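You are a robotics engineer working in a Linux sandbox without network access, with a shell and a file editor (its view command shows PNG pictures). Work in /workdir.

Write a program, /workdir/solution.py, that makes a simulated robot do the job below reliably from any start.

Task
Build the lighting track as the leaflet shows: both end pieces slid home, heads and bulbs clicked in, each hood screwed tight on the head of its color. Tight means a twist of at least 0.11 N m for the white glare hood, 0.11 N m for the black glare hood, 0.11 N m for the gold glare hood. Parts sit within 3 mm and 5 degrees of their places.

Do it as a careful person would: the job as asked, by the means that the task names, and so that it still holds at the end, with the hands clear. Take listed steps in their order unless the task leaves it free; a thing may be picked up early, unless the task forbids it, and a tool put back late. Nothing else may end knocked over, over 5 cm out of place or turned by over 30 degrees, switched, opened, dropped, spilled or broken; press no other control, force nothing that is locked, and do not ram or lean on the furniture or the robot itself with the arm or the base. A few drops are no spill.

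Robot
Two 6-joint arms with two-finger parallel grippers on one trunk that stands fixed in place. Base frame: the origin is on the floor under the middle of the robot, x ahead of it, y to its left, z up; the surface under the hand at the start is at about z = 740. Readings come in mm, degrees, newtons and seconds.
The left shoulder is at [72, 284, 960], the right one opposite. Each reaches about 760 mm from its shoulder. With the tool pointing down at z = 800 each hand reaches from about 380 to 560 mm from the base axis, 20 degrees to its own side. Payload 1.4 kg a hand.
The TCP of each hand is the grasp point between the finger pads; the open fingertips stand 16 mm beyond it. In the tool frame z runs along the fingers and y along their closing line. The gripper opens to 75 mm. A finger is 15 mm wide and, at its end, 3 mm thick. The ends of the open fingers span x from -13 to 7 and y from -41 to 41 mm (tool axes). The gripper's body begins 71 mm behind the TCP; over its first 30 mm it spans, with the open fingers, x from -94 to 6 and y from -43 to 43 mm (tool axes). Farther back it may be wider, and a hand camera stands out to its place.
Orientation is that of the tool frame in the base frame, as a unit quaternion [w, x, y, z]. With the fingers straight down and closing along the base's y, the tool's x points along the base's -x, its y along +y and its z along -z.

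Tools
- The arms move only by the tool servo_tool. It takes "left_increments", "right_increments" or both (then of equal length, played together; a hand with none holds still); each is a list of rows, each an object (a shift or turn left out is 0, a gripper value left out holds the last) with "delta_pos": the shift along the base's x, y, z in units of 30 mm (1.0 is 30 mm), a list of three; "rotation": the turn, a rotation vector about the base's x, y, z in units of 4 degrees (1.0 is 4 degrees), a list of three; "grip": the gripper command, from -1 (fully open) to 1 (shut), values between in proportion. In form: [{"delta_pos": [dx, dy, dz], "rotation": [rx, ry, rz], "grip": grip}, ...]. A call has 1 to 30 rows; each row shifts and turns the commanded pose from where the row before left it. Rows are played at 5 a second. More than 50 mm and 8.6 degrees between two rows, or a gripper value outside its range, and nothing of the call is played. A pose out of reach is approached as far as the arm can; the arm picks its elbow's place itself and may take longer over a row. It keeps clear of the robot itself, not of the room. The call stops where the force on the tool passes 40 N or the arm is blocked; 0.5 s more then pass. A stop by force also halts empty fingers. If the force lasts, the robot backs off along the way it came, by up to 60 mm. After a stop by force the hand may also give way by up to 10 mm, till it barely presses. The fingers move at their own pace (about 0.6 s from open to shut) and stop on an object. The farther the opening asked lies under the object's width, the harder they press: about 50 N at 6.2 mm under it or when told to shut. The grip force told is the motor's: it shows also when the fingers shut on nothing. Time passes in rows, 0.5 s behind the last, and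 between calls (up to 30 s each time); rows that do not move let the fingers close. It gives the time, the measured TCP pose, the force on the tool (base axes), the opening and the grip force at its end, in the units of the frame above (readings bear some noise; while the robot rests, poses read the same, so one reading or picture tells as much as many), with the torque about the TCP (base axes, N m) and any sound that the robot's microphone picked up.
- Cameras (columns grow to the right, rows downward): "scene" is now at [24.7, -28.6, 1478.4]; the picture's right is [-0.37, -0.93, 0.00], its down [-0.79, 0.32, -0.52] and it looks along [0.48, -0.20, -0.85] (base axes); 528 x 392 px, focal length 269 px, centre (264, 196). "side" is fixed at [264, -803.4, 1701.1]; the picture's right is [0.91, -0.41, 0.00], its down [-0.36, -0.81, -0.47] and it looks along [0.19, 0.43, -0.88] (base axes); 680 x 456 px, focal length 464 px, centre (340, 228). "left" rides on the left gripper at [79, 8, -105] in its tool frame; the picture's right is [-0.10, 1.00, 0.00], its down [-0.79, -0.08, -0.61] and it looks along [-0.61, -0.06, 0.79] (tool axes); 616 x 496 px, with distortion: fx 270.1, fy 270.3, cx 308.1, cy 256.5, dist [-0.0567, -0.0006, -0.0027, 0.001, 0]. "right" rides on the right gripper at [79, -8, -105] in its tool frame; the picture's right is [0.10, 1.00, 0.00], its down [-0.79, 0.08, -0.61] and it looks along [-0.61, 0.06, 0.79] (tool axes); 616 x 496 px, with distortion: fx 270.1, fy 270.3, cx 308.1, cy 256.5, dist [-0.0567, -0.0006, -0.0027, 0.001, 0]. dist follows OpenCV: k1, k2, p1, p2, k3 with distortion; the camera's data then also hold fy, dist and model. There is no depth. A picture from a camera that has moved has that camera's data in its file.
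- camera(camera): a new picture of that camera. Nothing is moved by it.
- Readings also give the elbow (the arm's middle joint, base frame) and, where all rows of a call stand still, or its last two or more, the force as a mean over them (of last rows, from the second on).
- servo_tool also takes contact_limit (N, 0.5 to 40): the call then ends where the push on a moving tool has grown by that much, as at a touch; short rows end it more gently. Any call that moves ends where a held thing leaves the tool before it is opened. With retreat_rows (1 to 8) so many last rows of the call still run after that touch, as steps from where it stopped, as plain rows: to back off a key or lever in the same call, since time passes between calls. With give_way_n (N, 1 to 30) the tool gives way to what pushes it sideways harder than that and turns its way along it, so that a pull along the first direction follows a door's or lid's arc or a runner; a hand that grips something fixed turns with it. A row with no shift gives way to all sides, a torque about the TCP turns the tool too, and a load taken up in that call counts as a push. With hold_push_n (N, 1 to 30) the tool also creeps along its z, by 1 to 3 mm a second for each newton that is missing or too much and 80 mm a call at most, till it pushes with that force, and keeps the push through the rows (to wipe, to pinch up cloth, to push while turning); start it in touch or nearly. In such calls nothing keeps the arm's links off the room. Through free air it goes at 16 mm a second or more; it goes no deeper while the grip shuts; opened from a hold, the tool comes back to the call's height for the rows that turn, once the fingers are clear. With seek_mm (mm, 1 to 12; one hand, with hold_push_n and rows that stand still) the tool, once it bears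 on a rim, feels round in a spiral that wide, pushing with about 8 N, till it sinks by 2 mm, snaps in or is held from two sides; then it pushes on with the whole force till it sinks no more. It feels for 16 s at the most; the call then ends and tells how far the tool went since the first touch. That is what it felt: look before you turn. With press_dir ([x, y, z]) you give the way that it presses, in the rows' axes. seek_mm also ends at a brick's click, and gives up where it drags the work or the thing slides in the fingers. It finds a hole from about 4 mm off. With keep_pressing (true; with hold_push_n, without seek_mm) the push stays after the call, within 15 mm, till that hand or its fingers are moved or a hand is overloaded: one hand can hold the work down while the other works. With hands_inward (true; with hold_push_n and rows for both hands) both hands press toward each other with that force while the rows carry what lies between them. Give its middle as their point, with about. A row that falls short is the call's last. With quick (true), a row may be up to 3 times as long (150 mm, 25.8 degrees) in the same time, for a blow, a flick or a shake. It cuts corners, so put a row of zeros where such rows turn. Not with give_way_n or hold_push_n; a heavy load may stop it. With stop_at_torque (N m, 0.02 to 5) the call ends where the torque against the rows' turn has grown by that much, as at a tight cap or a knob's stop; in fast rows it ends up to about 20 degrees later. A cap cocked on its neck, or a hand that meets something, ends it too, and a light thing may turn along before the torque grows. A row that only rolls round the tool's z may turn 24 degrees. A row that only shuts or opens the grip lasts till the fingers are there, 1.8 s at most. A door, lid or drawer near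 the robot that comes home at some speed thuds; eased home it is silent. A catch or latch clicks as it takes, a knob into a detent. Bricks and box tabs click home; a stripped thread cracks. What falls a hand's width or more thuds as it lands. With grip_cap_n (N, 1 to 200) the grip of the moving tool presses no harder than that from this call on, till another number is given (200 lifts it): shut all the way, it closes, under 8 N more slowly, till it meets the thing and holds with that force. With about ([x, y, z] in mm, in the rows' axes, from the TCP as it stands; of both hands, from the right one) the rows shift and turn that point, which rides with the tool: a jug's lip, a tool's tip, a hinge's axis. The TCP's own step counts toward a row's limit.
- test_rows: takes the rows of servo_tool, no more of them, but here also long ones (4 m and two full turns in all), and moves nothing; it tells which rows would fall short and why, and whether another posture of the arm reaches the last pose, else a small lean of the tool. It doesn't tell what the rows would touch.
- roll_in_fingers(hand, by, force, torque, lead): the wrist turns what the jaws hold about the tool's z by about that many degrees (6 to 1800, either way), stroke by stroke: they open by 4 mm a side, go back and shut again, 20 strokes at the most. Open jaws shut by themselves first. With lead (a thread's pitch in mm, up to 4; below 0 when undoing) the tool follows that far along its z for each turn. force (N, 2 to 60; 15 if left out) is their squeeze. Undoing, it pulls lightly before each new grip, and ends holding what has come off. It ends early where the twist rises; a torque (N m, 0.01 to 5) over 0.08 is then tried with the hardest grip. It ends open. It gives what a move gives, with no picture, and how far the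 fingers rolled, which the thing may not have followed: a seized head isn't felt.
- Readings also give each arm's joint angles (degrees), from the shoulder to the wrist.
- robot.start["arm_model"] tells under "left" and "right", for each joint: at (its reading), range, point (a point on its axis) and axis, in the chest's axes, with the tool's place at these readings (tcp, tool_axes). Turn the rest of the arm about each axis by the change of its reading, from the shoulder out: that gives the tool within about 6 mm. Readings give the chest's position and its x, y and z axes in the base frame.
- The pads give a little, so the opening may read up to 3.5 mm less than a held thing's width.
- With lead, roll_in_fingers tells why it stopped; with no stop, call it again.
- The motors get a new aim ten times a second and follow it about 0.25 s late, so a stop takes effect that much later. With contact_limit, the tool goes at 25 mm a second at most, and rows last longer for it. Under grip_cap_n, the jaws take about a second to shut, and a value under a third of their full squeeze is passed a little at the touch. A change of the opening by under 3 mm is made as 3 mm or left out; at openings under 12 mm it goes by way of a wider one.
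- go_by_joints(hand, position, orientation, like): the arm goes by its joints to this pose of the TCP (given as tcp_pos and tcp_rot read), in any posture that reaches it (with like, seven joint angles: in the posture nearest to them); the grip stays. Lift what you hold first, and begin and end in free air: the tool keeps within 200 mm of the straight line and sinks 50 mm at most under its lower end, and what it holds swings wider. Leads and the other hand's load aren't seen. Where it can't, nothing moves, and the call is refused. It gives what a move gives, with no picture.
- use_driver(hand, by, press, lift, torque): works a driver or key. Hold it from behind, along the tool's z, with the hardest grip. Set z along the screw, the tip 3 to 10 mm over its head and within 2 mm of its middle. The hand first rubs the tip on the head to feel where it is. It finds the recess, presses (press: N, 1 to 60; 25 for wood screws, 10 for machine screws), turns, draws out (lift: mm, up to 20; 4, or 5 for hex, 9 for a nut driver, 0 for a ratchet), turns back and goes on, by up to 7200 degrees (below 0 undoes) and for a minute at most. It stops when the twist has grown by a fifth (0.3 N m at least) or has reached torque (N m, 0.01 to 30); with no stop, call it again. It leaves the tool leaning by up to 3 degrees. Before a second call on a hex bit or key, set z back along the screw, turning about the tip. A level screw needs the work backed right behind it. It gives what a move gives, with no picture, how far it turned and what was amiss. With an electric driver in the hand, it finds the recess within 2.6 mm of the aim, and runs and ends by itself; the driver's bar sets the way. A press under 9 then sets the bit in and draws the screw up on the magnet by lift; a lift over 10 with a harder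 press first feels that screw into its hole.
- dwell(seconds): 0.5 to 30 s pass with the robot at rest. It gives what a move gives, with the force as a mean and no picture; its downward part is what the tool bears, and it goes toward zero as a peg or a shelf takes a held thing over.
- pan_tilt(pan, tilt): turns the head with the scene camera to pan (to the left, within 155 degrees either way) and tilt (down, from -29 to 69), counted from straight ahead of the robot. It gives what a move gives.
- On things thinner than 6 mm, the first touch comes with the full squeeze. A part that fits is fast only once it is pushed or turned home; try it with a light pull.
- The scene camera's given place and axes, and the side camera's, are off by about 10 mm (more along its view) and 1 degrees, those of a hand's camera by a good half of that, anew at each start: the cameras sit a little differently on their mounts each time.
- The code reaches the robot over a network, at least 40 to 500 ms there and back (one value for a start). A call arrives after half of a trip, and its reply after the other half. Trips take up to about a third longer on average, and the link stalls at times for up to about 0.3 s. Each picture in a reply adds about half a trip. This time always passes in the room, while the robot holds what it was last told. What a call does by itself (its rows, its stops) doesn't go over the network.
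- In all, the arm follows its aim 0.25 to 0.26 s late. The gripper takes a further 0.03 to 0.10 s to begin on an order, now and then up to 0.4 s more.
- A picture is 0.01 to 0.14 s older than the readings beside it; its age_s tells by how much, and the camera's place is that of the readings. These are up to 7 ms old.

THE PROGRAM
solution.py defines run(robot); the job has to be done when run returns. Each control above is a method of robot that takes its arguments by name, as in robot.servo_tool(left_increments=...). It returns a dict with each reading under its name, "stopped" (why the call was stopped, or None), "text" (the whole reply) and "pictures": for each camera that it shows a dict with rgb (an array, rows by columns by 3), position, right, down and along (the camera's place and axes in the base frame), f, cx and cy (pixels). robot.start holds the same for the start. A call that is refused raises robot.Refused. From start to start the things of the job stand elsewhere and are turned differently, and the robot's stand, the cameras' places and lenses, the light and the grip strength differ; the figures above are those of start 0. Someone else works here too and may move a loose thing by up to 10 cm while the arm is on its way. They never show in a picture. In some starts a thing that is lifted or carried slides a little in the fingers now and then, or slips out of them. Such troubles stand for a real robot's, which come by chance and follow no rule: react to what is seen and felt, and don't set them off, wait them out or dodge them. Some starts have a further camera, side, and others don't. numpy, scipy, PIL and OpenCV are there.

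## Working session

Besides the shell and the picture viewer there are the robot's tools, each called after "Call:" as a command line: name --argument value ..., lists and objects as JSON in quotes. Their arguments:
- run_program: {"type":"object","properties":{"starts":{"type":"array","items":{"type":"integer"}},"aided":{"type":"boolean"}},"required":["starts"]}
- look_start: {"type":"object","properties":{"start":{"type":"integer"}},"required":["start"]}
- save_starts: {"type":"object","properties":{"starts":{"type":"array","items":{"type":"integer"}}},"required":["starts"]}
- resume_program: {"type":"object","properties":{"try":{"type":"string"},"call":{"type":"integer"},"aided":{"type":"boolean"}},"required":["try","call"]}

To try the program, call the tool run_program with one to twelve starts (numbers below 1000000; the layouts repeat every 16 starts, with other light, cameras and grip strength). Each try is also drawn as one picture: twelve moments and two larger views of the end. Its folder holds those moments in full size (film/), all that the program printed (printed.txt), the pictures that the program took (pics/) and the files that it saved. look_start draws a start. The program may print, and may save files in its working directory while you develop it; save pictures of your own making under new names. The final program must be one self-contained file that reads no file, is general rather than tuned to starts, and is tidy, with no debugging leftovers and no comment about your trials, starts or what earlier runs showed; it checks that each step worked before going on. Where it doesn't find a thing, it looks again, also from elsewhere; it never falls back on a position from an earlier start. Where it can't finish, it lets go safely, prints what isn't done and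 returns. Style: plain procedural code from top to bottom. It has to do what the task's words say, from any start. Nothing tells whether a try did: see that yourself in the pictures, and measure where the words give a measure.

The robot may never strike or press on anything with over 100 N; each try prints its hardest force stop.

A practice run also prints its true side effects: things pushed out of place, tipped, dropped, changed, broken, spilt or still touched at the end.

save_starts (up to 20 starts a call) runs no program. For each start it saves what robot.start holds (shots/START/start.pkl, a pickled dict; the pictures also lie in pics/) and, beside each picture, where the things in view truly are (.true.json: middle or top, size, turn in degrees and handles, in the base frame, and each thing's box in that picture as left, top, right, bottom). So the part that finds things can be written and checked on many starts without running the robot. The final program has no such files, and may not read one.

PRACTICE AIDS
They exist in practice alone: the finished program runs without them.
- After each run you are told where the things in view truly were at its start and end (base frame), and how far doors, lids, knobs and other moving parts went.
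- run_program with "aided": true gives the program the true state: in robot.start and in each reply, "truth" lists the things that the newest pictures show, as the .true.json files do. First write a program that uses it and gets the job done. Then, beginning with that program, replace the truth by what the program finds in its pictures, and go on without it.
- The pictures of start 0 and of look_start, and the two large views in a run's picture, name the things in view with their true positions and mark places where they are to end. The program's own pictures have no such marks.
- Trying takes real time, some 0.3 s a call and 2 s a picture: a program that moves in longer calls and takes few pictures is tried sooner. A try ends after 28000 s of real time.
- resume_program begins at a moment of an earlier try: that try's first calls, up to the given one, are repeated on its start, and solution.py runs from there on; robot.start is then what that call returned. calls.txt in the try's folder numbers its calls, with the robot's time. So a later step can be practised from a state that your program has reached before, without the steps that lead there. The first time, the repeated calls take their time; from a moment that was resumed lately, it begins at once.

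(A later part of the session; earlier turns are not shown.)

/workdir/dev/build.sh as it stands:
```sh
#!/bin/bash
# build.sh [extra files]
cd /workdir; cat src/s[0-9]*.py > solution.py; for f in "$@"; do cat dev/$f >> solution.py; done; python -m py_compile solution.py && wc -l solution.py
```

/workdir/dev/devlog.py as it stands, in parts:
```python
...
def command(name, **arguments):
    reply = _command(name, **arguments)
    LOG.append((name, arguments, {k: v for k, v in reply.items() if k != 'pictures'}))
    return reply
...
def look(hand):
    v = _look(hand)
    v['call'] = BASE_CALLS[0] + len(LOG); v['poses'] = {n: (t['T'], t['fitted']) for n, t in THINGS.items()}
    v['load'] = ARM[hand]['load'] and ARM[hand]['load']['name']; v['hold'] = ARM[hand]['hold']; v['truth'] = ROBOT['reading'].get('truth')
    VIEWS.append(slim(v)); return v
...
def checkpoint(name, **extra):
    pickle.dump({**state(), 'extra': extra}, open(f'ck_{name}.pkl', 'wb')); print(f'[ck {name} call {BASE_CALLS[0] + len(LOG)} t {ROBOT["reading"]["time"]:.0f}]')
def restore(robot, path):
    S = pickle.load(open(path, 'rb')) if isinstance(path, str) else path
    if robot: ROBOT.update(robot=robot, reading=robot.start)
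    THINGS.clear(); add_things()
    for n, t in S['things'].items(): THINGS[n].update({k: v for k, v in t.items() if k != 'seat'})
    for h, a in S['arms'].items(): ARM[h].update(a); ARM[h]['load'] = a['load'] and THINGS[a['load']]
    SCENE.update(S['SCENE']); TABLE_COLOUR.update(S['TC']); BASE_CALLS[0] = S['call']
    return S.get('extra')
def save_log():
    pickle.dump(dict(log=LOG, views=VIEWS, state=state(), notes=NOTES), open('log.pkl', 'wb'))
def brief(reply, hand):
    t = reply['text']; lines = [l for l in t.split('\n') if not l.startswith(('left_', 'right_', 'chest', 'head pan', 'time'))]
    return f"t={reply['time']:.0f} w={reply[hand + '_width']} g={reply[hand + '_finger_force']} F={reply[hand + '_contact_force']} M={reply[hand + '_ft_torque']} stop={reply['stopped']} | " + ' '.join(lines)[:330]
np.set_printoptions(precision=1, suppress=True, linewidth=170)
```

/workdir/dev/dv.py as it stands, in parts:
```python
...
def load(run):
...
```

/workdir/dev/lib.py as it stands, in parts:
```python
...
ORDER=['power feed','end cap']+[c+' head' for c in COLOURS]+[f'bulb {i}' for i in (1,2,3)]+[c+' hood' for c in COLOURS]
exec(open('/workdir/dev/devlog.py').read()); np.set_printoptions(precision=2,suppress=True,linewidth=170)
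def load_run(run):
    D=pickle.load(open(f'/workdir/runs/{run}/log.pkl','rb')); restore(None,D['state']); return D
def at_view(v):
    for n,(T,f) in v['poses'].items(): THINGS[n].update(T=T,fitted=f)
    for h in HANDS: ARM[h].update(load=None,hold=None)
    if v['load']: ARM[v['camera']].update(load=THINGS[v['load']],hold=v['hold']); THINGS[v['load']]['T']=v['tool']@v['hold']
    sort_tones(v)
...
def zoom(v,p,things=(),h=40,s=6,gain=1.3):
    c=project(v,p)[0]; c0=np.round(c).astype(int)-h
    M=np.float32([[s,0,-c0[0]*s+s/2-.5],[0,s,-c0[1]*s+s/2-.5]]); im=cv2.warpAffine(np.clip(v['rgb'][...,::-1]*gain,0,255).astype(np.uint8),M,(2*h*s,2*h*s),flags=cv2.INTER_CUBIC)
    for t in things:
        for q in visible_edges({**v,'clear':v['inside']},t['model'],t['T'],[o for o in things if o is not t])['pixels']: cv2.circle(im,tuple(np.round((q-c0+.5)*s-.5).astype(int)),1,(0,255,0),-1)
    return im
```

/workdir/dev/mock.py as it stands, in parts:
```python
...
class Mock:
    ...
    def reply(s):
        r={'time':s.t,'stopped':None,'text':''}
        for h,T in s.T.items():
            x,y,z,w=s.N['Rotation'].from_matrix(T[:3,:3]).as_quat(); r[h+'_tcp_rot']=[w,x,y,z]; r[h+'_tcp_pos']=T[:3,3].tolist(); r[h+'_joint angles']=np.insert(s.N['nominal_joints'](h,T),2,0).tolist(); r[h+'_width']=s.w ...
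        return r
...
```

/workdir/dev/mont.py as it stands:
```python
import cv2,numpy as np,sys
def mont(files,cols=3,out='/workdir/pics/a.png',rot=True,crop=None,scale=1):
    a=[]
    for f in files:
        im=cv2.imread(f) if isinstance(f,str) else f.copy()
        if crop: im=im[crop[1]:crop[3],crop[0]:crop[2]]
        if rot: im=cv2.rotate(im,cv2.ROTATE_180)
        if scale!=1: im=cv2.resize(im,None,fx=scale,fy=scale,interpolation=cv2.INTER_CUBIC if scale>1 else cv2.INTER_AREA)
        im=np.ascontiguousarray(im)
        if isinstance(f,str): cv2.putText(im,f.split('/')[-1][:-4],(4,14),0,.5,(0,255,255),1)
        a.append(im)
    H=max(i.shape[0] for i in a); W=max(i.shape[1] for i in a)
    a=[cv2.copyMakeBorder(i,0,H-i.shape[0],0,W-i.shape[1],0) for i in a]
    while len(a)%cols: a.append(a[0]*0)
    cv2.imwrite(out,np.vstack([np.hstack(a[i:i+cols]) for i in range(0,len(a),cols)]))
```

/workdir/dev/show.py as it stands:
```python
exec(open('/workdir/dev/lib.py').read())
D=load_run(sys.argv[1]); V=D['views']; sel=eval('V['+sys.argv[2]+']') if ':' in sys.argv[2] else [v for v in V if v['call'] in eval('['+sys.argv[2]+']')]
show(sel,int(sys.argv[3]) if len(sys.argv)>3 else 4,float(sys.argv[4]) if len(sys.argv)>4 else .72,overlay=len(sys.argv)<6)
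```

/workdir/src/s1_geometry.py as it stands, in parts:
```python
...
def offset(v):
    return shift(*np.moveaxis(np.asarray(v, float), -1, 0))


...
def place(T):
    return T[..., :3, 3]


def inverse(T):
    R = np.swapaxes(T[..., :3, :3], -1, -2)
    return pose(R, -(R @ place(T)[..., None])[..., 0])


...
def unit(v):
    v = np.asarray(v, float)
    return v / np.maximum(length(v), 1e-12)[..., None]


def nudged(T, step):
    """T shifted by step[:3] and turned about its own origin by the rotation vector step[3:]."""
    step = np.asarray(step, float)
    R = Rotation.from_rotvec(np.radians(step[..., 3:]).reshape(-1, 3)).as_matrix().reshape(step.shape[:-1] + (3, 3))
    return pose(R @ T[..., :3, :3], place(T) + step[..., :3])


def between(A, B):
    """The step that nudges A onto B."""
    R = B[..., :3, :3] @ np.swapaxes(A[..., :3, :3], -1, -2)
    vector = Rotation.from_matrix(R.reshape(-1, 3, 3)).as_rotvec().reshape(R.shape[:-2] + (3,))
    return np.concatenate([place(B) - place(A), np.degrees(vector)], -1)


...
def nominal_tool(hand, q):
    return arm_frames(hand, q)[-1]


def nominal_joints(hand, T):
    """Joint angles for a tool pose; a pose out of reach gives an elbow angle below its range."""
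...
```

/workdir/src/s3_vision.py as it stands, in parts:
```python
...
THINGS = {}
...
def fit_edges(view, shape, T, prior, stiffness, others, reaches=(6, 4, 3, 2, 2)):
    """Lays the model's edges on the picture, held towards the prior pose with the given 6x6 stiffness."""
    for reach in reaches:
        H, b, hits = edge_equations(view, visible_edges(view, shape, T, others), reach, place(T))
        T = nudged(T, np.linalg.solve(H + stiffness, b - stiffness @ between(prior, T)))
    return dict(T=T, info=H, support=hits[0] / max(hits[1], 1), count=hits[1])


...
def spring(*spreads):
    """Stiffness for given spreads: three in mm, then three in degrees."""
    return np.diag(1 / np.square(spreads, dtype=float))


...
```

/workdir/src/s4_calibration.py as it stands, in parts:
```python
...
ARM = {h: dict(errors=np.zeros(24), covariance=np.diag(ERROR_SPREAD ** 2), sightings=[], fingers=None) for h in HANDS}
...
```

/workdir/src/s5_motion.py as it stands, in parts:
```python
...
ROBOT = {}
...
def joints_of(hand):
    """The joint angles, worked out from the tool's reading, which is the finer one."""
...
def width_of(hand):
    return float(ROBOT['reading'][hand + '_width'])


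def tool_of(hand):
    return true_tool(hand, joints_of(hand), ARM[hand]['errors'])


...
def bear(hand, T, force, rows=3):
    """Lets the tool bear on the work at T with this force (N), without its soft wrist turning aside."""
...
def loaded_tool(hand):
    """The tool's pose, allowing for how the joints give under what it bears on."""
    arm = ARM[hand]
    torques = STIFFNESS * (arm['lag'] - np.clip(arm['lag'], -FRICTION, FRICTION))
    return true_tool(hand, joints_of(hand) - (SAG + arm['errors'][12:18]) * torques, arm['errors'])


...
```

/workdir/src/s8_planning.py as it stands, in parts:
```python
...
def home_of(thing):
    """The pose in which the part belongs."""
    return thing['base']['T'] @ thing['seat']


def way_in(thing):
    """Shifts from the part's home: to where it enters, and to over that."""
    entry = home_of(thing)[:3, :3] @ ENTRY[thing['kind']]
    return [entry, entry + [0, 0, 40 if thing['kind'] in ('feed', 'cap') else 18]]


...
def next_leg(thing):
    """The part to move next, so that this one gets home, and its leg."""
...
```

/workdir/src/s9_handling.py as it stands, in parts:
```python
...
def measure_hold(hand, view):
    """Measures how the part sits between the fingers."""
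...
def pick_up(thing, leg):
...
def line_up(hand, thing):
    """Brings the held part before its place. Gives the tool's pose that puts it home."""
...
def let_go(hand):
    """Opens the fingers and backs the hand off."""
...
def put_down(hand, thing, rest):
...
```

View /workdir/pics/a.png

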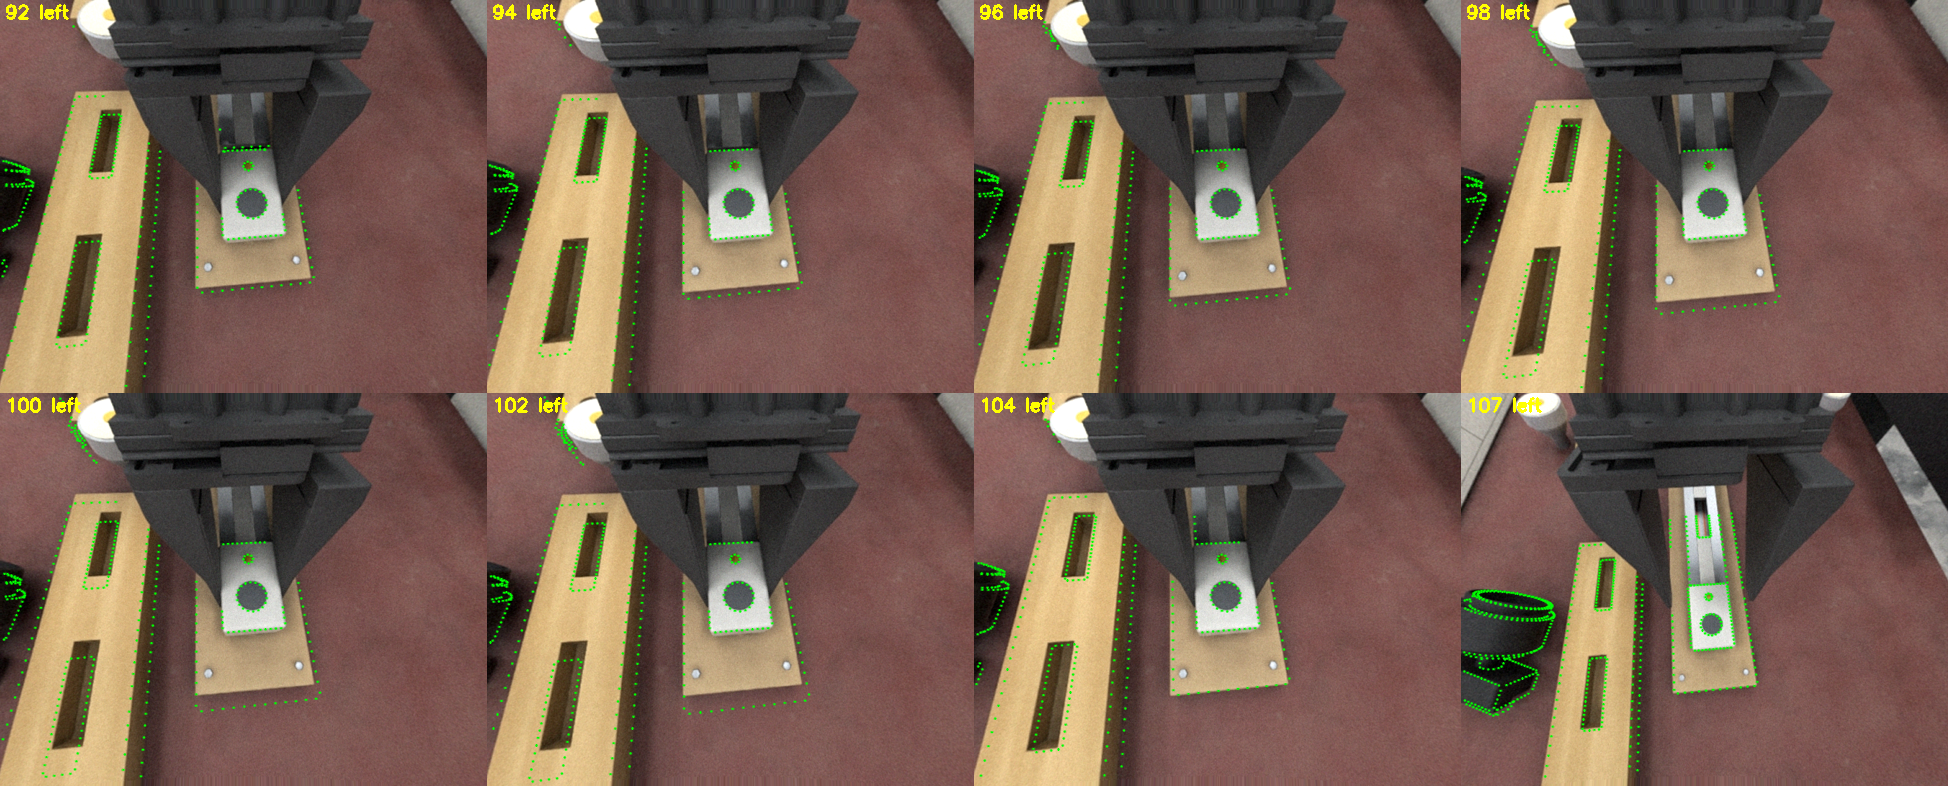

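View /workdir/runs/010_start10/film.png

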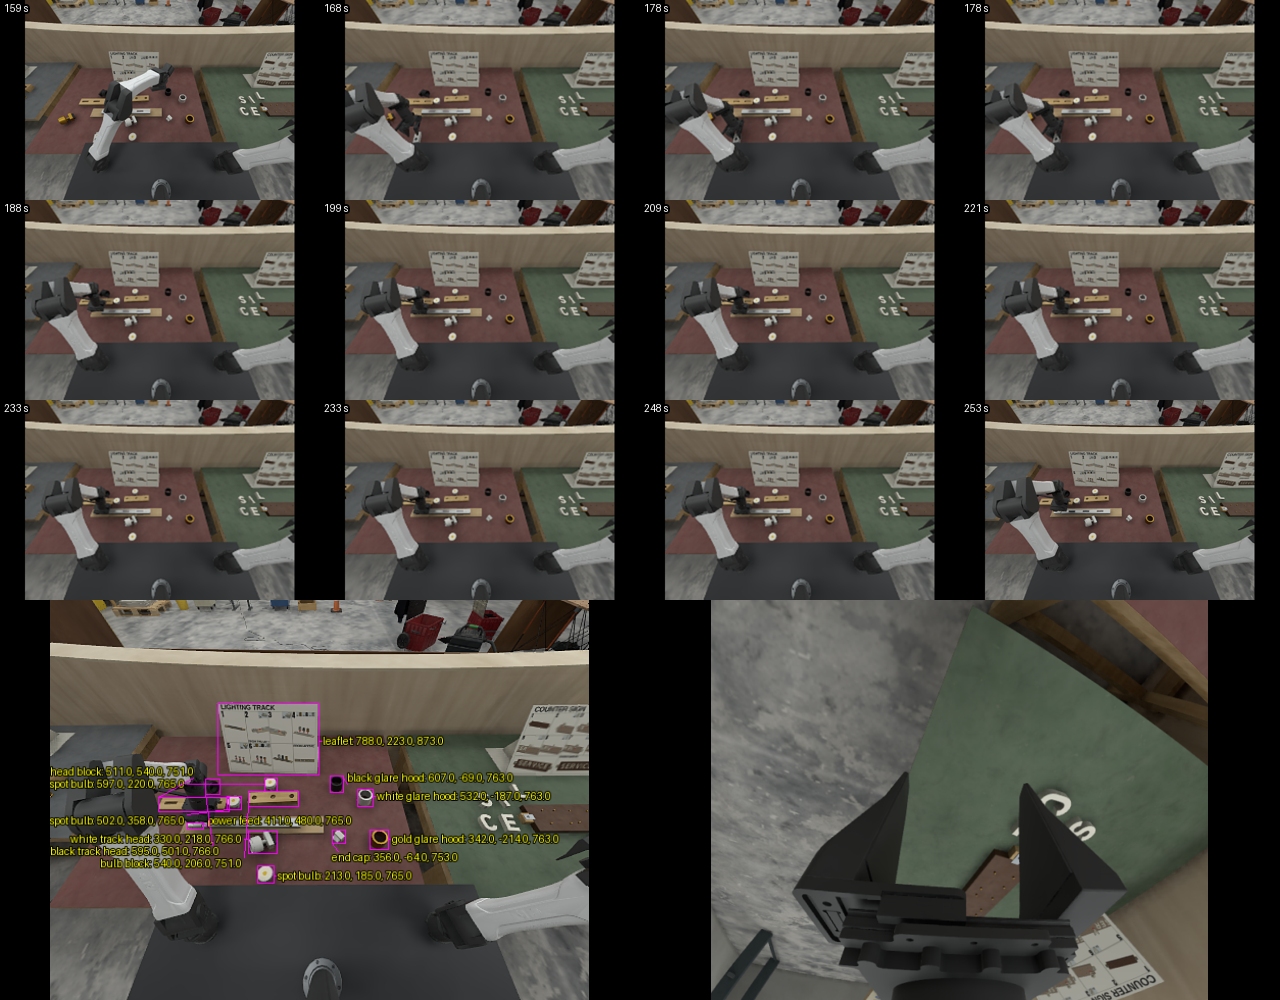

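```bash
cd /workdir; cat > dev/t21.py <<'EOF'
exec(open('/workdir/dev/lib.py').read())
D=load_run('010_start10'); V=D['views']; X=pickle.load(open('/workdir/runs/008_start10/ck_feed.pkl','rb'))['extra']
tr=THINGS['track']; prev=np.eye(4)
for v in V:
    at_view(v); th=THINGS['power feed']
    if v['load']: measure_hold('left',v)
    others=[th]
    st=prev@tr['T']
    f=fit_edges(v,tr['model'],st,st,spring(10,10,10,3,3,3),others,(12,9,7,5,4,3,2,2))
    C=f['T']@inverse(tr['T']); prev=C
    true=inverse(C)@v['tool']
    if not v['load']: th['T']=fit_edges(v,th['model'],C@home_of(th),C@home_of(th),spring(5,5,5,3,3,3),[])['T']
    print(v['call'],round(f['support'],2),'feed',between(home_of(th),inverse(C)@th['T']).round(1),'tool',between(X['tool'],true).round(1),'read',between(X['tool'],v['tool']).round(1))
EOF
OMP_NUM_THREADS=1 python dev/t21.py
```

```text
82 0.92 feed [ 0.5 21.8  2.6 -1.  -1.5  0.1] tool [-0.4 20.9  1.5 -1.5 -1.4  0. ] read [ 2.  18.4  0.4  0.2 -0.4 -0.1]
84 0.95 feed [ 1.  17.4  3.4 -1.3 -1.6  0.2] tool [ 0.1 16.4  2.1 -2.3 -1.6 -0.1] read [ 2.2 13.6  0.5  0.  -0.5 -0.1]
86 0.95 feed [ 1.2 15.3  1.3 -1.4  0.   0.4] tool [ 0.4 14.5  0.3 -0.7  0.3  0.2] read [ 1.9 10.9  0.3  0.3 -0.4  0. ]
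88 0.9 feed [ 0.7 14.8  1.7  0.9  0.   0.6] tool [-0.  13.6  0.9  1.3  0.3  0.4] read [ 1.4  9.6  1.   1.6 -0.3  0.1]
90 0.95 feed [ 0.7  7.5  0.2 -0.2  0.7  0.9] tool [ 0.   6.8 -0.8 -0.9  1.1  0.5] read [-0.2  7.4 -1.  -1.1 -0.2  0.7]
92 0.96 feed [ 0.5  7.5  0.3  0.2 -0.   0.8] tool [-0.3  6.6 -0.8 -0.7  0.3  0.4] read [ 0.5  4.3 -1.3 -1.3 -0.6  0.2]
94 0.98 feed [ 0.6  5.1  0.   0.1 -0.1  0.9] tool [-0.3  4.3 -0.9 -0.7  0.2  0.4] read [ 0.2  1.3 -1.8 -1.6 -0.4  0.1]
96 1.0 feed [ 0.4  2.4  0.1 -0.1 -0.3  0.8] tool [-0.4  1.7 -0.6 -1.2 -0.2  0.4] read [ 0.1 -1.9 -2.2 -2.1 -0.4  0.1]
98 1.0 feed [ 0.3  0.   0.3 -0.2 -0.7  0.8] tool [-0.5 -0.7 -0.6 -1.7 -0.4  0.4] read [-0.1 -5.8 -2.9 -2.8 -0.3  0.2]
100 1.0 feed [ 0.1 -0.   0.2  0.  -0.7  0.6] tool [-0.7 -0.8 -0.7 -1.6 -0.9  0.4] read [ 0.2 -7.9 -3.  -2.8 -0.5 -0. ]
102 0.99 feed [ 0.3 -0.1  0.1  0.1 -0.6  0.5] tool [-0.6 -0.9 -0.8 -1.6 -0.9  0.1] read [ 0.6 -8.8 -3.4 -3.2 -0.7 -0.3]
104 0.59 feed [ 0.2  6.2  0.2  0.9 -0.7  0.4] tool [-0.6  5.4 -0.6 -0.9 -0.6 -0. ] read [ 1.2 -1.2  0.9 -1.3 -0.5  0. ]
107 0.98 feed [ 0.6  0.5  0.8  0.7 -0.2  0.4] tool [ 2.9 -9.5 56.3 -1.8 -0.6  0.2] read [  3.4 -10.1  57.3  -1.7  -1.    0.1]
```

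```bash
cd /workdir; python - <<'EOF'
p='dev/devlog.py'; s=open(p).read()
s=s[:s.index('def brief')]+'''def brief(reply, hand):
    t = reply['text']; lines = [l for l in t.split('\\n') if not l.startswith(('left_', 'right_', 'chest', 'head pan', 'time', 'left joints', 'right joints'))]
    return f"w={reply[hand + '_width']} F={np.round(reply[hand + '_contact_force']).astype(int)} {reply['stopped'] or ''} " + ' '.join(lines)[:330]
np.set_printoptions(precision=1, suppress=True, linewidth=170)
'''
open(p,'w').write(s)
EOF
cat > dev/e6.py <<'EOF'
def fetch(th):
    while True:
        t, leg = next_leg(th); hand = leg['hand']; print(t['name'], hand, round(leg['cost'], 1), leg['rest'] is not None)
        fit = pick_up(t, leg); print(' hold', round(fit['support'], 2), between(inverse(leg['grasp']), ARM[hand]['hold']), width_of(hand))
        if leg['rest'] is None: return hand
        put_down(hand, t, leg['rest'])
def test_push(hand, th, tool, forces, lead=6):
    d = -unit(way_in(th)[0] * ([1, 1, 0] if th['kind'] in ('feed', 'cap') else 1)); down = np.array([0, 0, -6.0]) * (abs(d[2]) < .5)
    if down.any(): bear(hand, offset(-21 * d + [0, 0, -1]) @ tool, down)
    for f in forces:
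        s = min(between(tool, loaded_tool(hand))[:3] @ d + lead, 0)
        r = bear(hand, offset(s * d) @ tool, down + f * d, 4); print(f' F{f}', between(tool, loaded_tool(hand)), brief(r, hand)); look(hand)
    s = between(tool, loaded_tool(hand))[:3] @ d
    bear(hand, offset(s * d) @ tool, 0 * d, 4)
def run(robot):
    restore(robot, '/workdir/runs/010_start10/ck.pkl')
    try:
        th = THINGS['power feed']; th.update(T=home_of(th), fitted=True)
        for name in ('end cap', 'white head'):
            th = THINGS[name]; hand = fetch(th)
            tool, home = line_up(hand, th); print(' miss', between(offset(way_in(th)[0]) @ tool, tool_of(hand)), 'local', between(home @ inverse(ARM[hand]['hold']), tool))
            command('dwell', seconds=0.5); checkpoint(name.replace(' ', ''), tool=tool, home=home, hand=hand)
            test_push(hand, th, tool, (1, 3, 6, 10, 14, 18) if name == 'end cap' else (0, 0, 2, 5, 9, 13, 17, 21, 25))
            let_go(hand); th.update(T=home, fitted=True); look(hand)
        command('dwell', seconds=0.5); checkpoint('end')
    finally:
        save_log()
EOF
python -c "
import pickle;D=pickle.load(open('/workdir/runs/010_start10/log.pkl','rb'));S=D['state'];S['call']-=1;print(S['call']);pickle.dump(S,open('/workdir/runs/010_start10/ck.pkl','wb'))"; tail -3 runs/010_start10/calls.txt | cut -c1-150; dev/build.sh devlog.py e6.py
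```

```text
106
105 249.9 s servo_tool
106 252.5 s servo_tool
107 253.0 s camera
1752 solution.py
```

Call:
resume_program --try "010_start10" --call 106 --aided true

```text
start 10: the program ran to its end; ended at 425 s after 102 calls; force stops 0; side effects: none; picture: runs/011_start10/film.png
truly, at the start (base frame, mm): power feed middle [220.0, 436.0, 753.0], turned 8.0 degrees; end cap middle [356.0, -64.0, 753.0], turned -49.0 degrees; white track head middle [330.0, 218.0, 766.0], turned -150.0 degrees; black track head middle [595.0, 501.0, 766.0], turned -21.0 degrees; gold track head middle [353.0, 705.0, 766.0], turned -137.0 degrees; spot bulb middle [597.0, 220.0, 765.0], turned -138.0 degrees; spot bulb middle [502.0, 358.0, 765.0], turned -91.0 degrees; spot bulb middle [213.0, 185.0, 765.0], turned -154.0 degrees; white glare hood middle [532.0, -187.0, 763.0], turned 55.0 degrees; black glare hood middle [607.0, -69.0, 763.0], turned 66.0 degrees; gold glare hood middle [342.0, -214.0, 763.0], turned 120.0 degrees; bulb block middle [540.0, 206.0, 751.0], turned -87.0 degrees; head block middle [511.0, 540.0, 751.0], turned -90.0 degrees
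truly, at the end (base frame, mm): power feed middle [411.0, 480.0, 765.0], turned -90.0 degrees; end cap middle [412.0, 61.0, 765.0], turned -90.0 degrees; white track head middle [411.0, 380.0, 806.0], turned 89.0 degrees; black track head middle [595.0, 501.0, 766.0], turned -21.0 degrees; gold track head middle [353.0, 705.0, 766.0], turned -137.0 degrees; spot bulb middle [597.0, 220.0, 765.0], turned -138.0 degrees; spot bulb middle [502.0, 358.0, 765.0], turned -91.0 degrees; spot bulb middle [213.0, 185.0, 765.0], turned -154.0 degrees; white glare hood middle [532.0, -187.0, 763.0], turned 55.0 degrees; black glare hood middle [607.0, -69.0, 763.0], turned 66.0 degrees; gold glare hood middle [342.0, -214.0, 763.0], turned 120.0 degrees; head block middle [511.0, 540.0, 751.0], turned -90.0 degrees; bulb block middle [540.0, 206.0, 751.0], turned -87.0 degrees; leaflet middle [788.0, 223.0, 873.0], turned -92.0 degrees
end cap left 1.3 False
 hold 0.78 [ 4.1  0.2  0.  -0.5 -2.  -0.7] 35.1
 miss [ 0.3 -0.9  2.2 -0.5  0.2 -0. ] local [ 0.5  1.4 -0.1  0.   0.   0.2]
[ck endcap call 141 t 311]
 F1 [  0.4 -21.5   1.8  -0.8  -0.    0.1] w=35.1 F=[-5  2  7]  
 F3 [ -0.3 -19.7   1.5  -1.1  -0.    0.3] w=35.1 F=[ 4 -6  9]  
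 F6 [ -0.1 -14.6   1.2  -0.6  -0.1   0.7] w=35.1 F=[ 2 -8 11]  
 F10 [  0.4 -14.7   1.4  -1.7  -0.3   0.8] w=35.1 F=[ -1 -15  10]  
 F14 [  0.4 -16.1   1.1  -2.2   0.    0.9] w=35.1 F=[ -5 -11   9]  
 F18 [  0.4 -16.6   0.8  -2.6   0.4   0.9] w=35.1 F=[ -4 -15  11]  
white head left 1.7 False
 hold 0.87 [-0.4  0.1  0.6 -0.3  0.3  0.6] 57.4
 miss [-0.  -0.2 -0.8 -0.   0.  -0.3] local [ 0.2  0.3  1.3 -0.  -0.   0.1]
[ck whitehead call 185 t 390]
 F0 [-0.6 -1.5 14.  -0.1  0.  -0.4] w=57.4 F=[-3  0  0]  
 F0 [-0.3 -0.8  8.7 -0.1  0.  -0.4] w=57.4 F=[0 0 0]  
 F2 [-0.7 -1.1  3.4 -0.1 -0.  -0.4] w=57.4 F=[-3 -1  8]  
 F5 [-0.2 -0.   2.1 -0.2 -0.2 -0.2] w=57.4 F=[-4 -2 14]  
 F9 [ 2.6 -0.7  1.5 -0.1 -0.7 -0.5] w=57.4 F=[-1  0 17]  
 F13 [ 3.4  0.5 -1.5 -0.  -0.7 -0.3] w=57.4 F=[-4 -2 13]  heard: snap
 F17 [ 2.4  0.  -1.9  0.  -0.8 -0.5] w=57.4 F=[-1 -1 19]  
 F21 [ 2.6  0.8 -1.7  0.1 -0.7 -0.5] w=57.4 F=[-4 -3 22]  
 F25 [ 0.4 -0.9 -5.   0.1 -0.2 -0.6] w=57.4 F=[-1  0 22]  
[ck end call 208 t 425]
```

```bash
cd /workdir; OMP_NUM_THREADS=1 python dev/show.py 011_start10 0:12 4 0.72; python - <<'EOF'
import pickle
D=pickle.load(open('/workdir/runs/011_start10/log.pkl','rb'))
print([ (k,v) for l in D['log'] for k,v in l[2].items() if 'snap' in str(v) and k!='text'])
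print([(i+107,l[0][0]) for i,l in enumerate(D['log'][:36])])
EOF
```

```text
[('heard', 'snap')]
[(107, 's'), (108, 's'), (109, 'c'), (110, 's'), (111, 'c'), (112, 's'), (113, 's'), (114, 's'), (115, 's'), (116, 's'), (117, 's'), (118, 'c'), (119, 's'), (120, 'c'), (121, 's'), (122, 's'), (123, 's'), (124, 's'), (125, 'c'), (126, 's'), (127, 's'), (128, 's'), (129, 's'), (130, 'c'), (131, 's'), (132, 's'), (133, 's'), (134, 's'), (135, 'c'), (136, 's'), (137, 's'), (138, 's'), (139, 's'), (140, 'c'), (141, 'd'), (142, 's')]
```

View /workdir/pics/a.png

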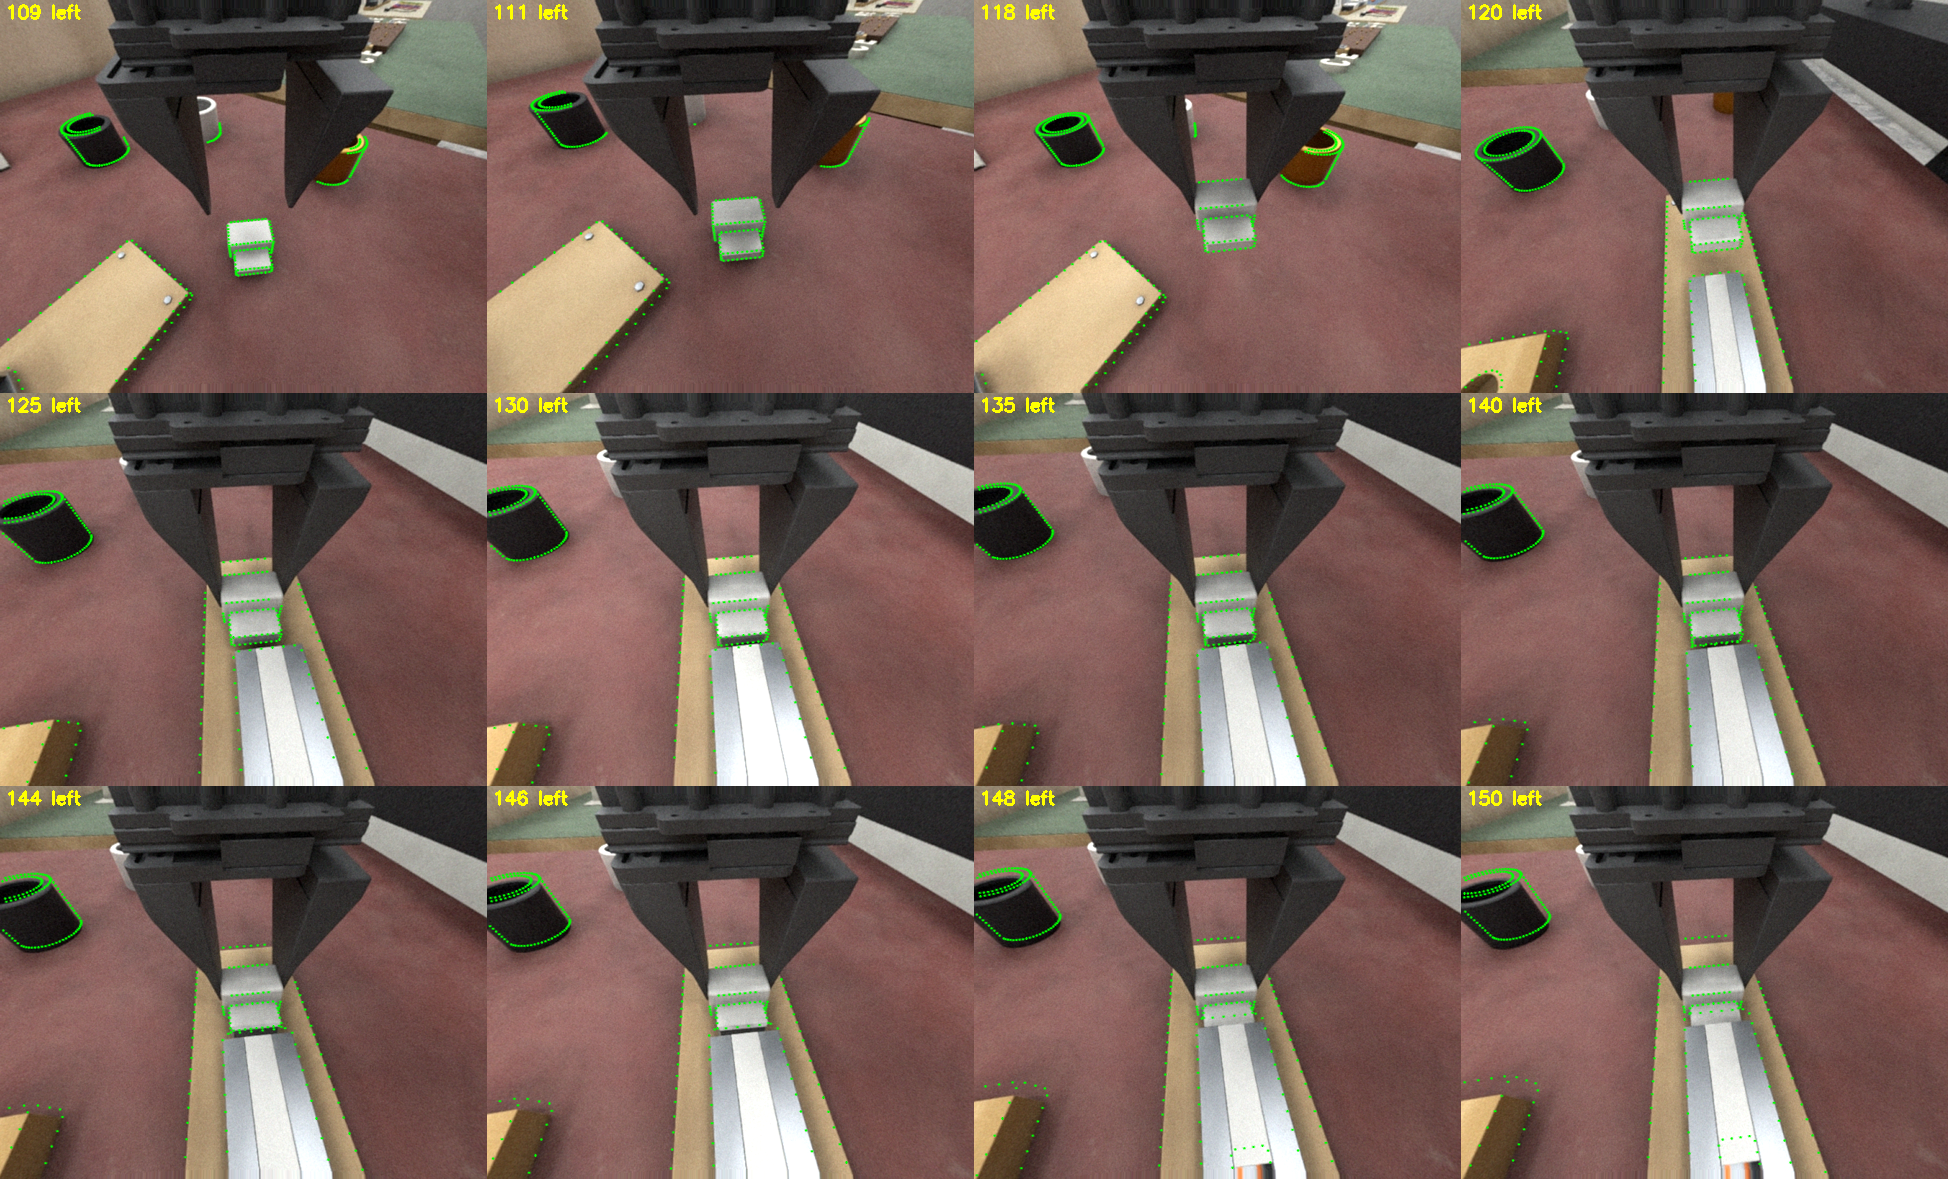

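```bash
cd /workdir; cat > dev/t21.py <<'EOF'
exec(open('/workdir/dev/lib.py').read())
D=load_run(sys.argv[1]); V=[v for v in D['views'] if int(sys.argv[2])<=v['call']<=int(sys.argv[3])]
tr=THINGS['track']; prev=np.eye(4); ims=[]
for v in V:
    at_view(v); th=THINGS[v['load']] if v['load'] else th
    if v['load']: measure_hold(v['camera'],v)
    st=prev@tr['T']
    f=fit_edges(v,tr['model'],st,st,spring(10,10,10,3,3,3),[th],(12,9,7,5,4,3,2,2))
    C=f['T']@inverse(tr['T']); prev=C
    if not v['load']: th['T']=fit_edges(v,th['model'],th['T'],th['T'],spring(5,5,5,3,3,3),[],(14,9,6,4,3,2))['T']
    b=between(home_of(th),inverse(C)@th['T'])
    print(v['call'],round(f['support'],2),th['name'],b.round(1), 'hold',between(v['hold'],ARM[v['camera']]['hold']).round(1) if v['load'] else '')
    ims.append(cv2.rotate(zoom(v,place(th['T']),[th,dict(tr,T=f['T'])],h=60,s=4),cv2.ROTATE_180))
mont(ims[-8:],4,rot=False)
EOF
OMP_NUM_THREADS=1 python dev/t21.py 011_start10 120 159
```

```text
120 0.97 end cap [ -0.7 -21.8  42.5  -0.5   0.8  -0.5] hold [-0.4 -0.3  0.7  1.  -0.8  0.6]
125 0.98 end cap [  5.9 -22.8   5.4  -0.   -1.2   0.7] hold [ 0.2  0.2 -0.4 -0.6  0.5 -0.6]
130 0.99 end cap [ -0.1 -22.5   2.5  -0.7  -0.    0.1] hold [-0.  -0.  -0.2 -0.  -0.6 -0.1]
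135 0.99 end cap [ -0.4 -22.7   1.4   0.6  -0.2  -0.2] hold [ 0.1  0.   0.2 -0.2  0.7  0.1]
140 0.99 end cap [  0.3 -23.    3.1  -0.5   0.1  -0.1] hold [-0.  -0.  -0.1  0.3 -0.4 -0. ]
144 0.99 end cap [ -0.5 -21.9   0.9  -1.6   0.    0. ] hold [-0.3 -0.1  0.2  0.1 -0.8 -0. ]
146 0.99 end cap [ -0.2 -20.2   1.1  -0.   -0.8   0.3] hold [ 0.3  0.  -0.2 -0.5  1.  -0. ]
148 0.98 end cap [  0.3 -15.6   0.9   0.3  -0.5   0.5] hold [-0.1  0.   0.2 -0.1  0.7 -0. ]
150 0.98 end cap [  0.4 -14.8   0.8  -0.   -1.    0.2] hold [ 0.1 -0.   0.1 -0.2  1.   0.2]
152 0.98 end cap [  0.5 -14.9   0.6  -0.1  -0.9   0.6] hold [-0.1  0.   0.2 -0.1  0.9 -0.2]
154 0.97 end cap [  0.6 -14.7   0.5  -1.1  -0.9   0.4] hold [-0.2  0.   0.3 -0.4 -0.1  0. ]
158 0.8 end cap [ -1.8 -14.8  -5.   -1.4  -2.1   2. ] hold 
```

View /workdir/pics/a.png

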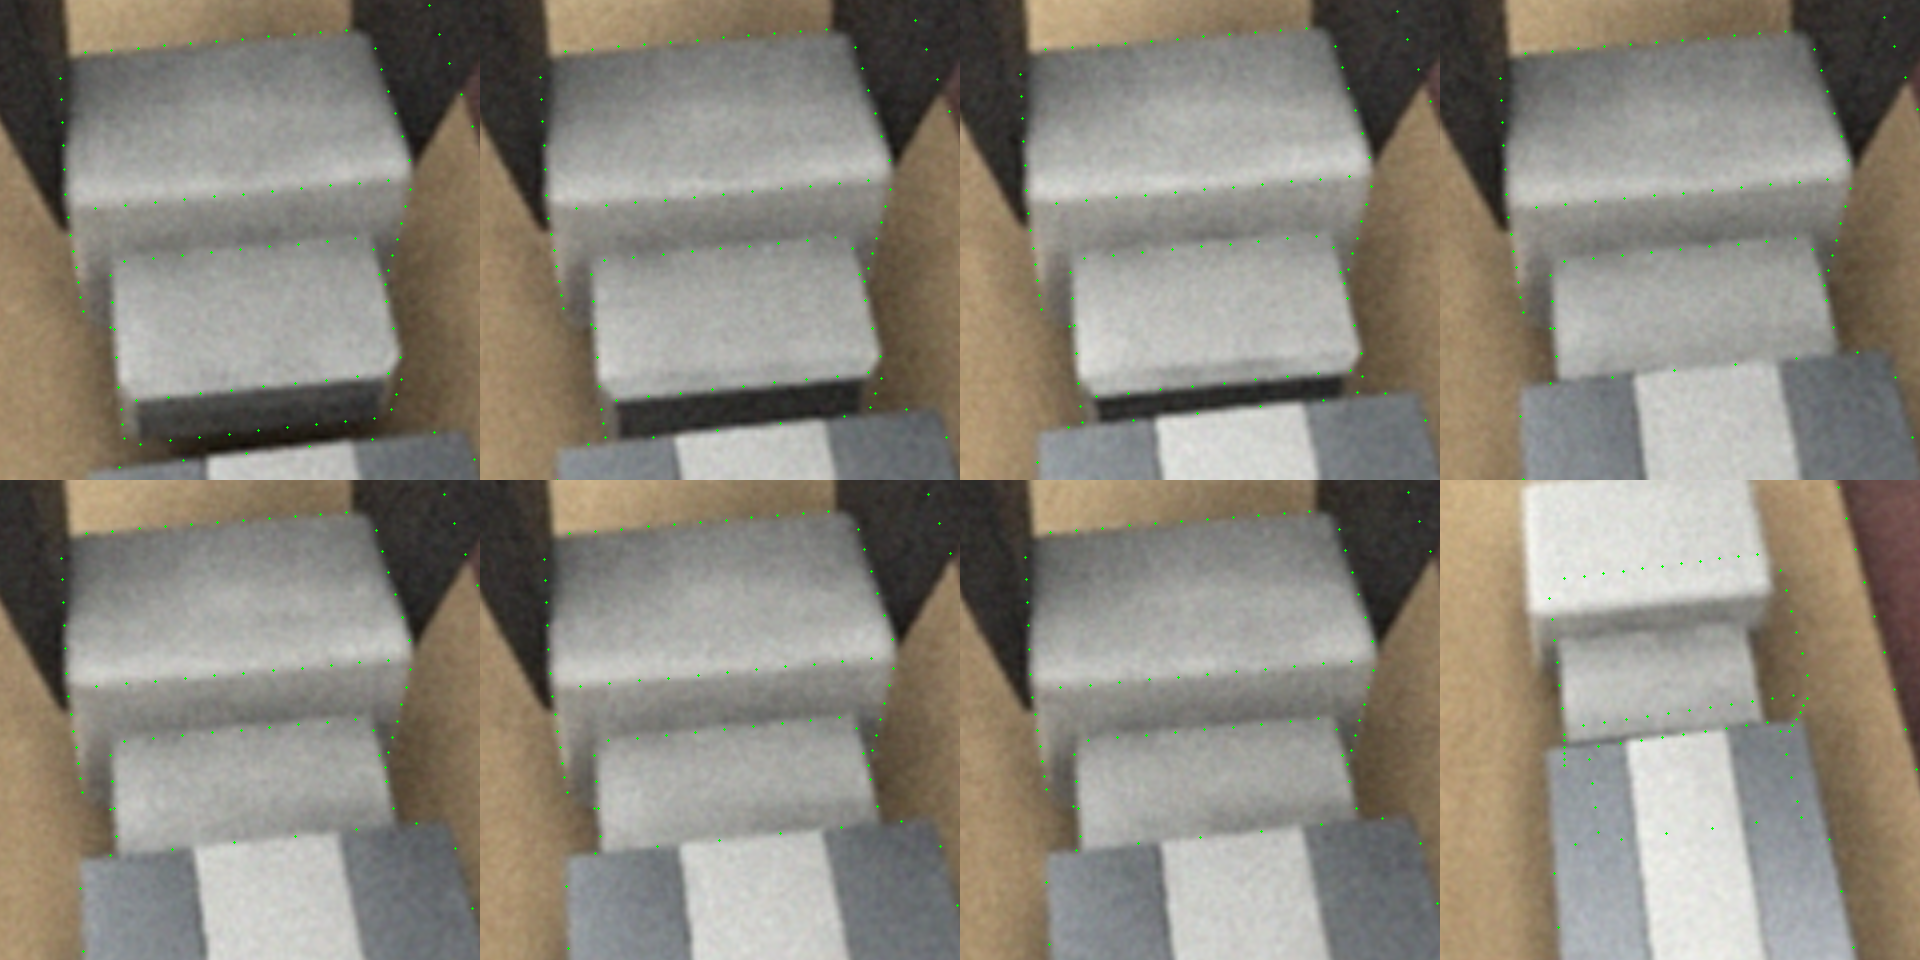

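```bash
cd /workdir; cat > dev/t22.py <<'EOF'
exec(open('/workdir/dev/lib.py').read())
L=[]
for run,n in (('008_start10',79),('010_start10',27),('011_start10',999)):
    L+=pickle.load(open(f'/workdir/runs/{run}/log.pkl','rb'))['log'][:n]
st=pickle.load(open('/workdir/shots/10/start.pkl','rb'))
h='left'; ROBOT['reading']=st; C=nominal_tool(h,joints_of(h)); qp=joints_of(h); ap=qp
for i,(name,kw,r) in enumerate(L):
    if name!='servo_tool' or h+'_increments' not in kw: continue
    for row in kw[h+'_increments']: C=nudged(C,np.r_[np.array(row.get('delta_pos',[0,0,0]))*30,np.array(row.get('rotation',[0,0,0]))*4])
    ROBOT['reading']=r; q=joints_of(h); a=nominal_joints(h,C)
    if int(sys.argv[1])<=i+1<=int(sys.argv[2]): print(i+1,len(kw[h+'_increments']),'daim',(a-ap).round(2),'dq',(q-qp).round(2),'lag',(a-q).round(2))
    qp,ap=q,a
EOF
python dev/t22.py 106 143
```

```text
106 8 daim [ 1.2  -8.34 -3.27 11.59 -2.6   1.81] dq [ 1.2  -7.92 -3.27 11.28 -1.31  1.42] lag [ 0.1  -0.02 -0.5   0.39 -0.68  0.35]
107 1 daim [0. 0. 0. 0. 0. 0.] dq [ 0.08  0.07 -0.13  0.01  0.06  0.14] lag [ 0.02 -0.08 -0.37  0.38 -0.74  0.21]
108 21 daim [ 64.66  29.35 -54.19  22.77 -16.91 105.72] dq [ 64.72  29.   -54.63  23.63 -17.04 105.56] lag [-0.04  0.26  0.07 -0.48 -0.61  0.37]
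110 6 daim [-0.18  1.64  3.85 -5.67  0.01  0.26] dq [-0.06  1.48  3.99 -5.77 -0.06  0.41] lag [-0.17  0.42 -0.07 -0.38 -0.54  0.23]
112 7 daim [-0.05  2.54  1.17 -3.76  0.09 -0.06] dq [-0.13  2.3   1.85 -4.21 -0.11 -0.02] lag [-0.08  0.66 -0.75  0.07 -0.34  0.18]
113 2 daim [ 0.18  0.23 -1.16  0.96 -0.   -0.32] dq [ 0.14  0.86 -2.5   1.29  0.08  0.02] lag [-0.04  0.03  0.59 -0.26 -0.42 -0.16]
114 2 daim [-0.12 -0.6   0.84  0.02 -0.   -0.45] dq [-0.11 -0.38  1.6  -0.3  -0.01 -0.09] lag [-0.05 -0.19 -0.16  0.05 -0.42 -0.52]
115 2 daim [ 0.12  0.32 -0.5  -0.02  0.    0.03] dq [ 0.09  0.12 -0.96  0.02 -0.06 -0.04] lag [-0.02  0.01  0.3   0.01 -0.36 -0.46]
116 1 daim [0. 0. 0. 0. 0. 0.] dq [ 0.03  0.01 -0.02  0.01  0.    0.03] lag [-0.05 -0.    0.32  0.   -0.36 -0.49]
117 9 daim [-0.08 -5.1  -3.56  8.33 -0.01  0.01] dq [-0.17 -5.25 -2.06  6.99 -0.1  -0.06] lag [ 0.03  0.14 -1.19  1.35 -0.27 -0.41]
119 12 daim [-11.13 -11.08  21.07  -6.02  -3.1  -53.45] dq [-11.01 -10.9   20.14  -4.5   -2.76 -52.94] lag [-0.09 -0.04 -0.26 -0.17 -0.61 -0.93]
121 9 daim [ 0.37  3.93  3.49 -7.13  2.21  1.98] dq [ 0.29  3.56  3.21 -7.05  1.16  0.67] lag [-0.01  0.33  0.02 -0.26  0.44  0.39]
122 2 daim [ 0.    0.08 -0.5   0.   -0.9   0.  ] dq [-0.03  0.18 -0.53  0.12 -0.12 -0.02] lag [ 0.02  0.23  0.04 -0.37 -0.33  0.41]
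123 2 daim [ 0.02 -0.    0.5  -0.    0.   -0.  ] dq [-0.   -0.09  0.62 -0.19  0.01 -0.  ] lag [ 0.04  0.31 -0.07 -0.18 -0.34  0.41]
124 2 daim [ 0.02  0.   -0.5  -0.02 -0.    0.  ] dq [-0.02  0.1  -0.87 -0.02 -0.14 -0.02] lag [ 0.09  0.22  0.3  -0.18 -0.2   0.44]
126 5 daim [ 0.11 -0.01  0.66  0.04 -0.84 -1.67] dq [ 0.21 -0.05  1.11 -0.13 -0.2  -0.51] lag [-0.01  0.26 -0.14 -0.01 -0.84 -0.72]
127 2 daim [-0.12  0.   -0.51  0.71 -0.08  0.  ] dq [-0.09  0.06 -0.48  0.21 -0.47 -0.08] lag [-0.04  0.2  -0.17  0.49 -0.45 -0.64]
128 2 daim [ 0.12 -0.    0.5  -0.24  0.    0.34] dq [ 0.    0.08  0.26  0.13 -0.09  0.17] lag [ 0.07  0.12  0.08  0.13 -0.35 -0.47]
129 2 daim [-0.    0.   -0.5  -0.47  0.22 -0.34] dq [ 0.07 -0.08 -0.13 -0.13 -0.02 -0.17] lag [ 0.    0.2  -0.29 -0.21 -0.12 -0.63]
131 2 daim [ 0.18  0.54 -0.85  1.41  1.18  0.32] dq [ 0.07  0.28 -0.78  0.6   0.35  0.06] lag [ 0.12  0.46 -0.36  0.61  0.71 -0.37]
132 2 daim [ 0.03  0.14  0.   -0.    0.   -0.01] dq [ 0.07  0.22 -0.36  0.36  0.12 -0.01] lag [ 0.08  0.38 -0.01  0.25  0.58 -0.37]
133 2 daim [ 0.02 -0.    0.5  -0.7  -0.   -0.  ] dq [ 0.11  0.29  0.06 -0.01  0.02  0.11] lag [-0.01  0.09  0.43 -0.44  0.57 -0.48]
134 2 daim [-0.14 -0.5  -0.    0.   -0.   -0.32] dq [-0.07 -0.31  0.4  -0.33  0.1  -0.07] lag [-0.08 -0.1   0.03 -0.11  0.46 -0.73]
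136 2 daim [-0.34 -0.47  0.42 -0.32 -1.47 -0.1 ] dq [-0.16 -0.39  0.66 -0.72 -0.14 -0.16] lag [-0.26 -0.19 -0.22  0.29 -0.87 -0.67]
137 2 daim [-0.14  0.6  -0.5   0.7  -0.03  0.02] dq [-0.32  0.04  0.05  0.04 -0.58  0.01] lag [-0.08  0.37 -0.77  0.95 -0.33 -0.66]
138 2 daim [ 0.12  0.   -0.2   0.07  0.63  0.01] dq [ 0.13  0.   -0.5   0.38  0.12  0.13] lag [-0.1   0.37 -0.46  0.64  0.18 -0.78]
139 2 daim [-0.01 -0.    0.37 -0.   -0.03 -0.03] dq [-0.15  0.11 -0.12  0.25 -0.11 -0.15] lag [ 0.04  0.26  0.03  0.39  0.27 -0.67]
142 4 daim [-0.09  0.47  0.61 -1.28 -1.02  0.61] dq [ 0.03  0.37  0.09 -0.11 -0.1   0.03] lag [-0.07  0.36  0.55 -0.78 -0.65 -0.09]
143 5 daim [-0.41 -0.56  0.93  0.31  0.84 -0.37] dq [-0.21 -0.7   1.17 -0.92 -0.02 -0.05] lag [-0.26  0.51  0.3   0.45  0.21 -0.41]
```

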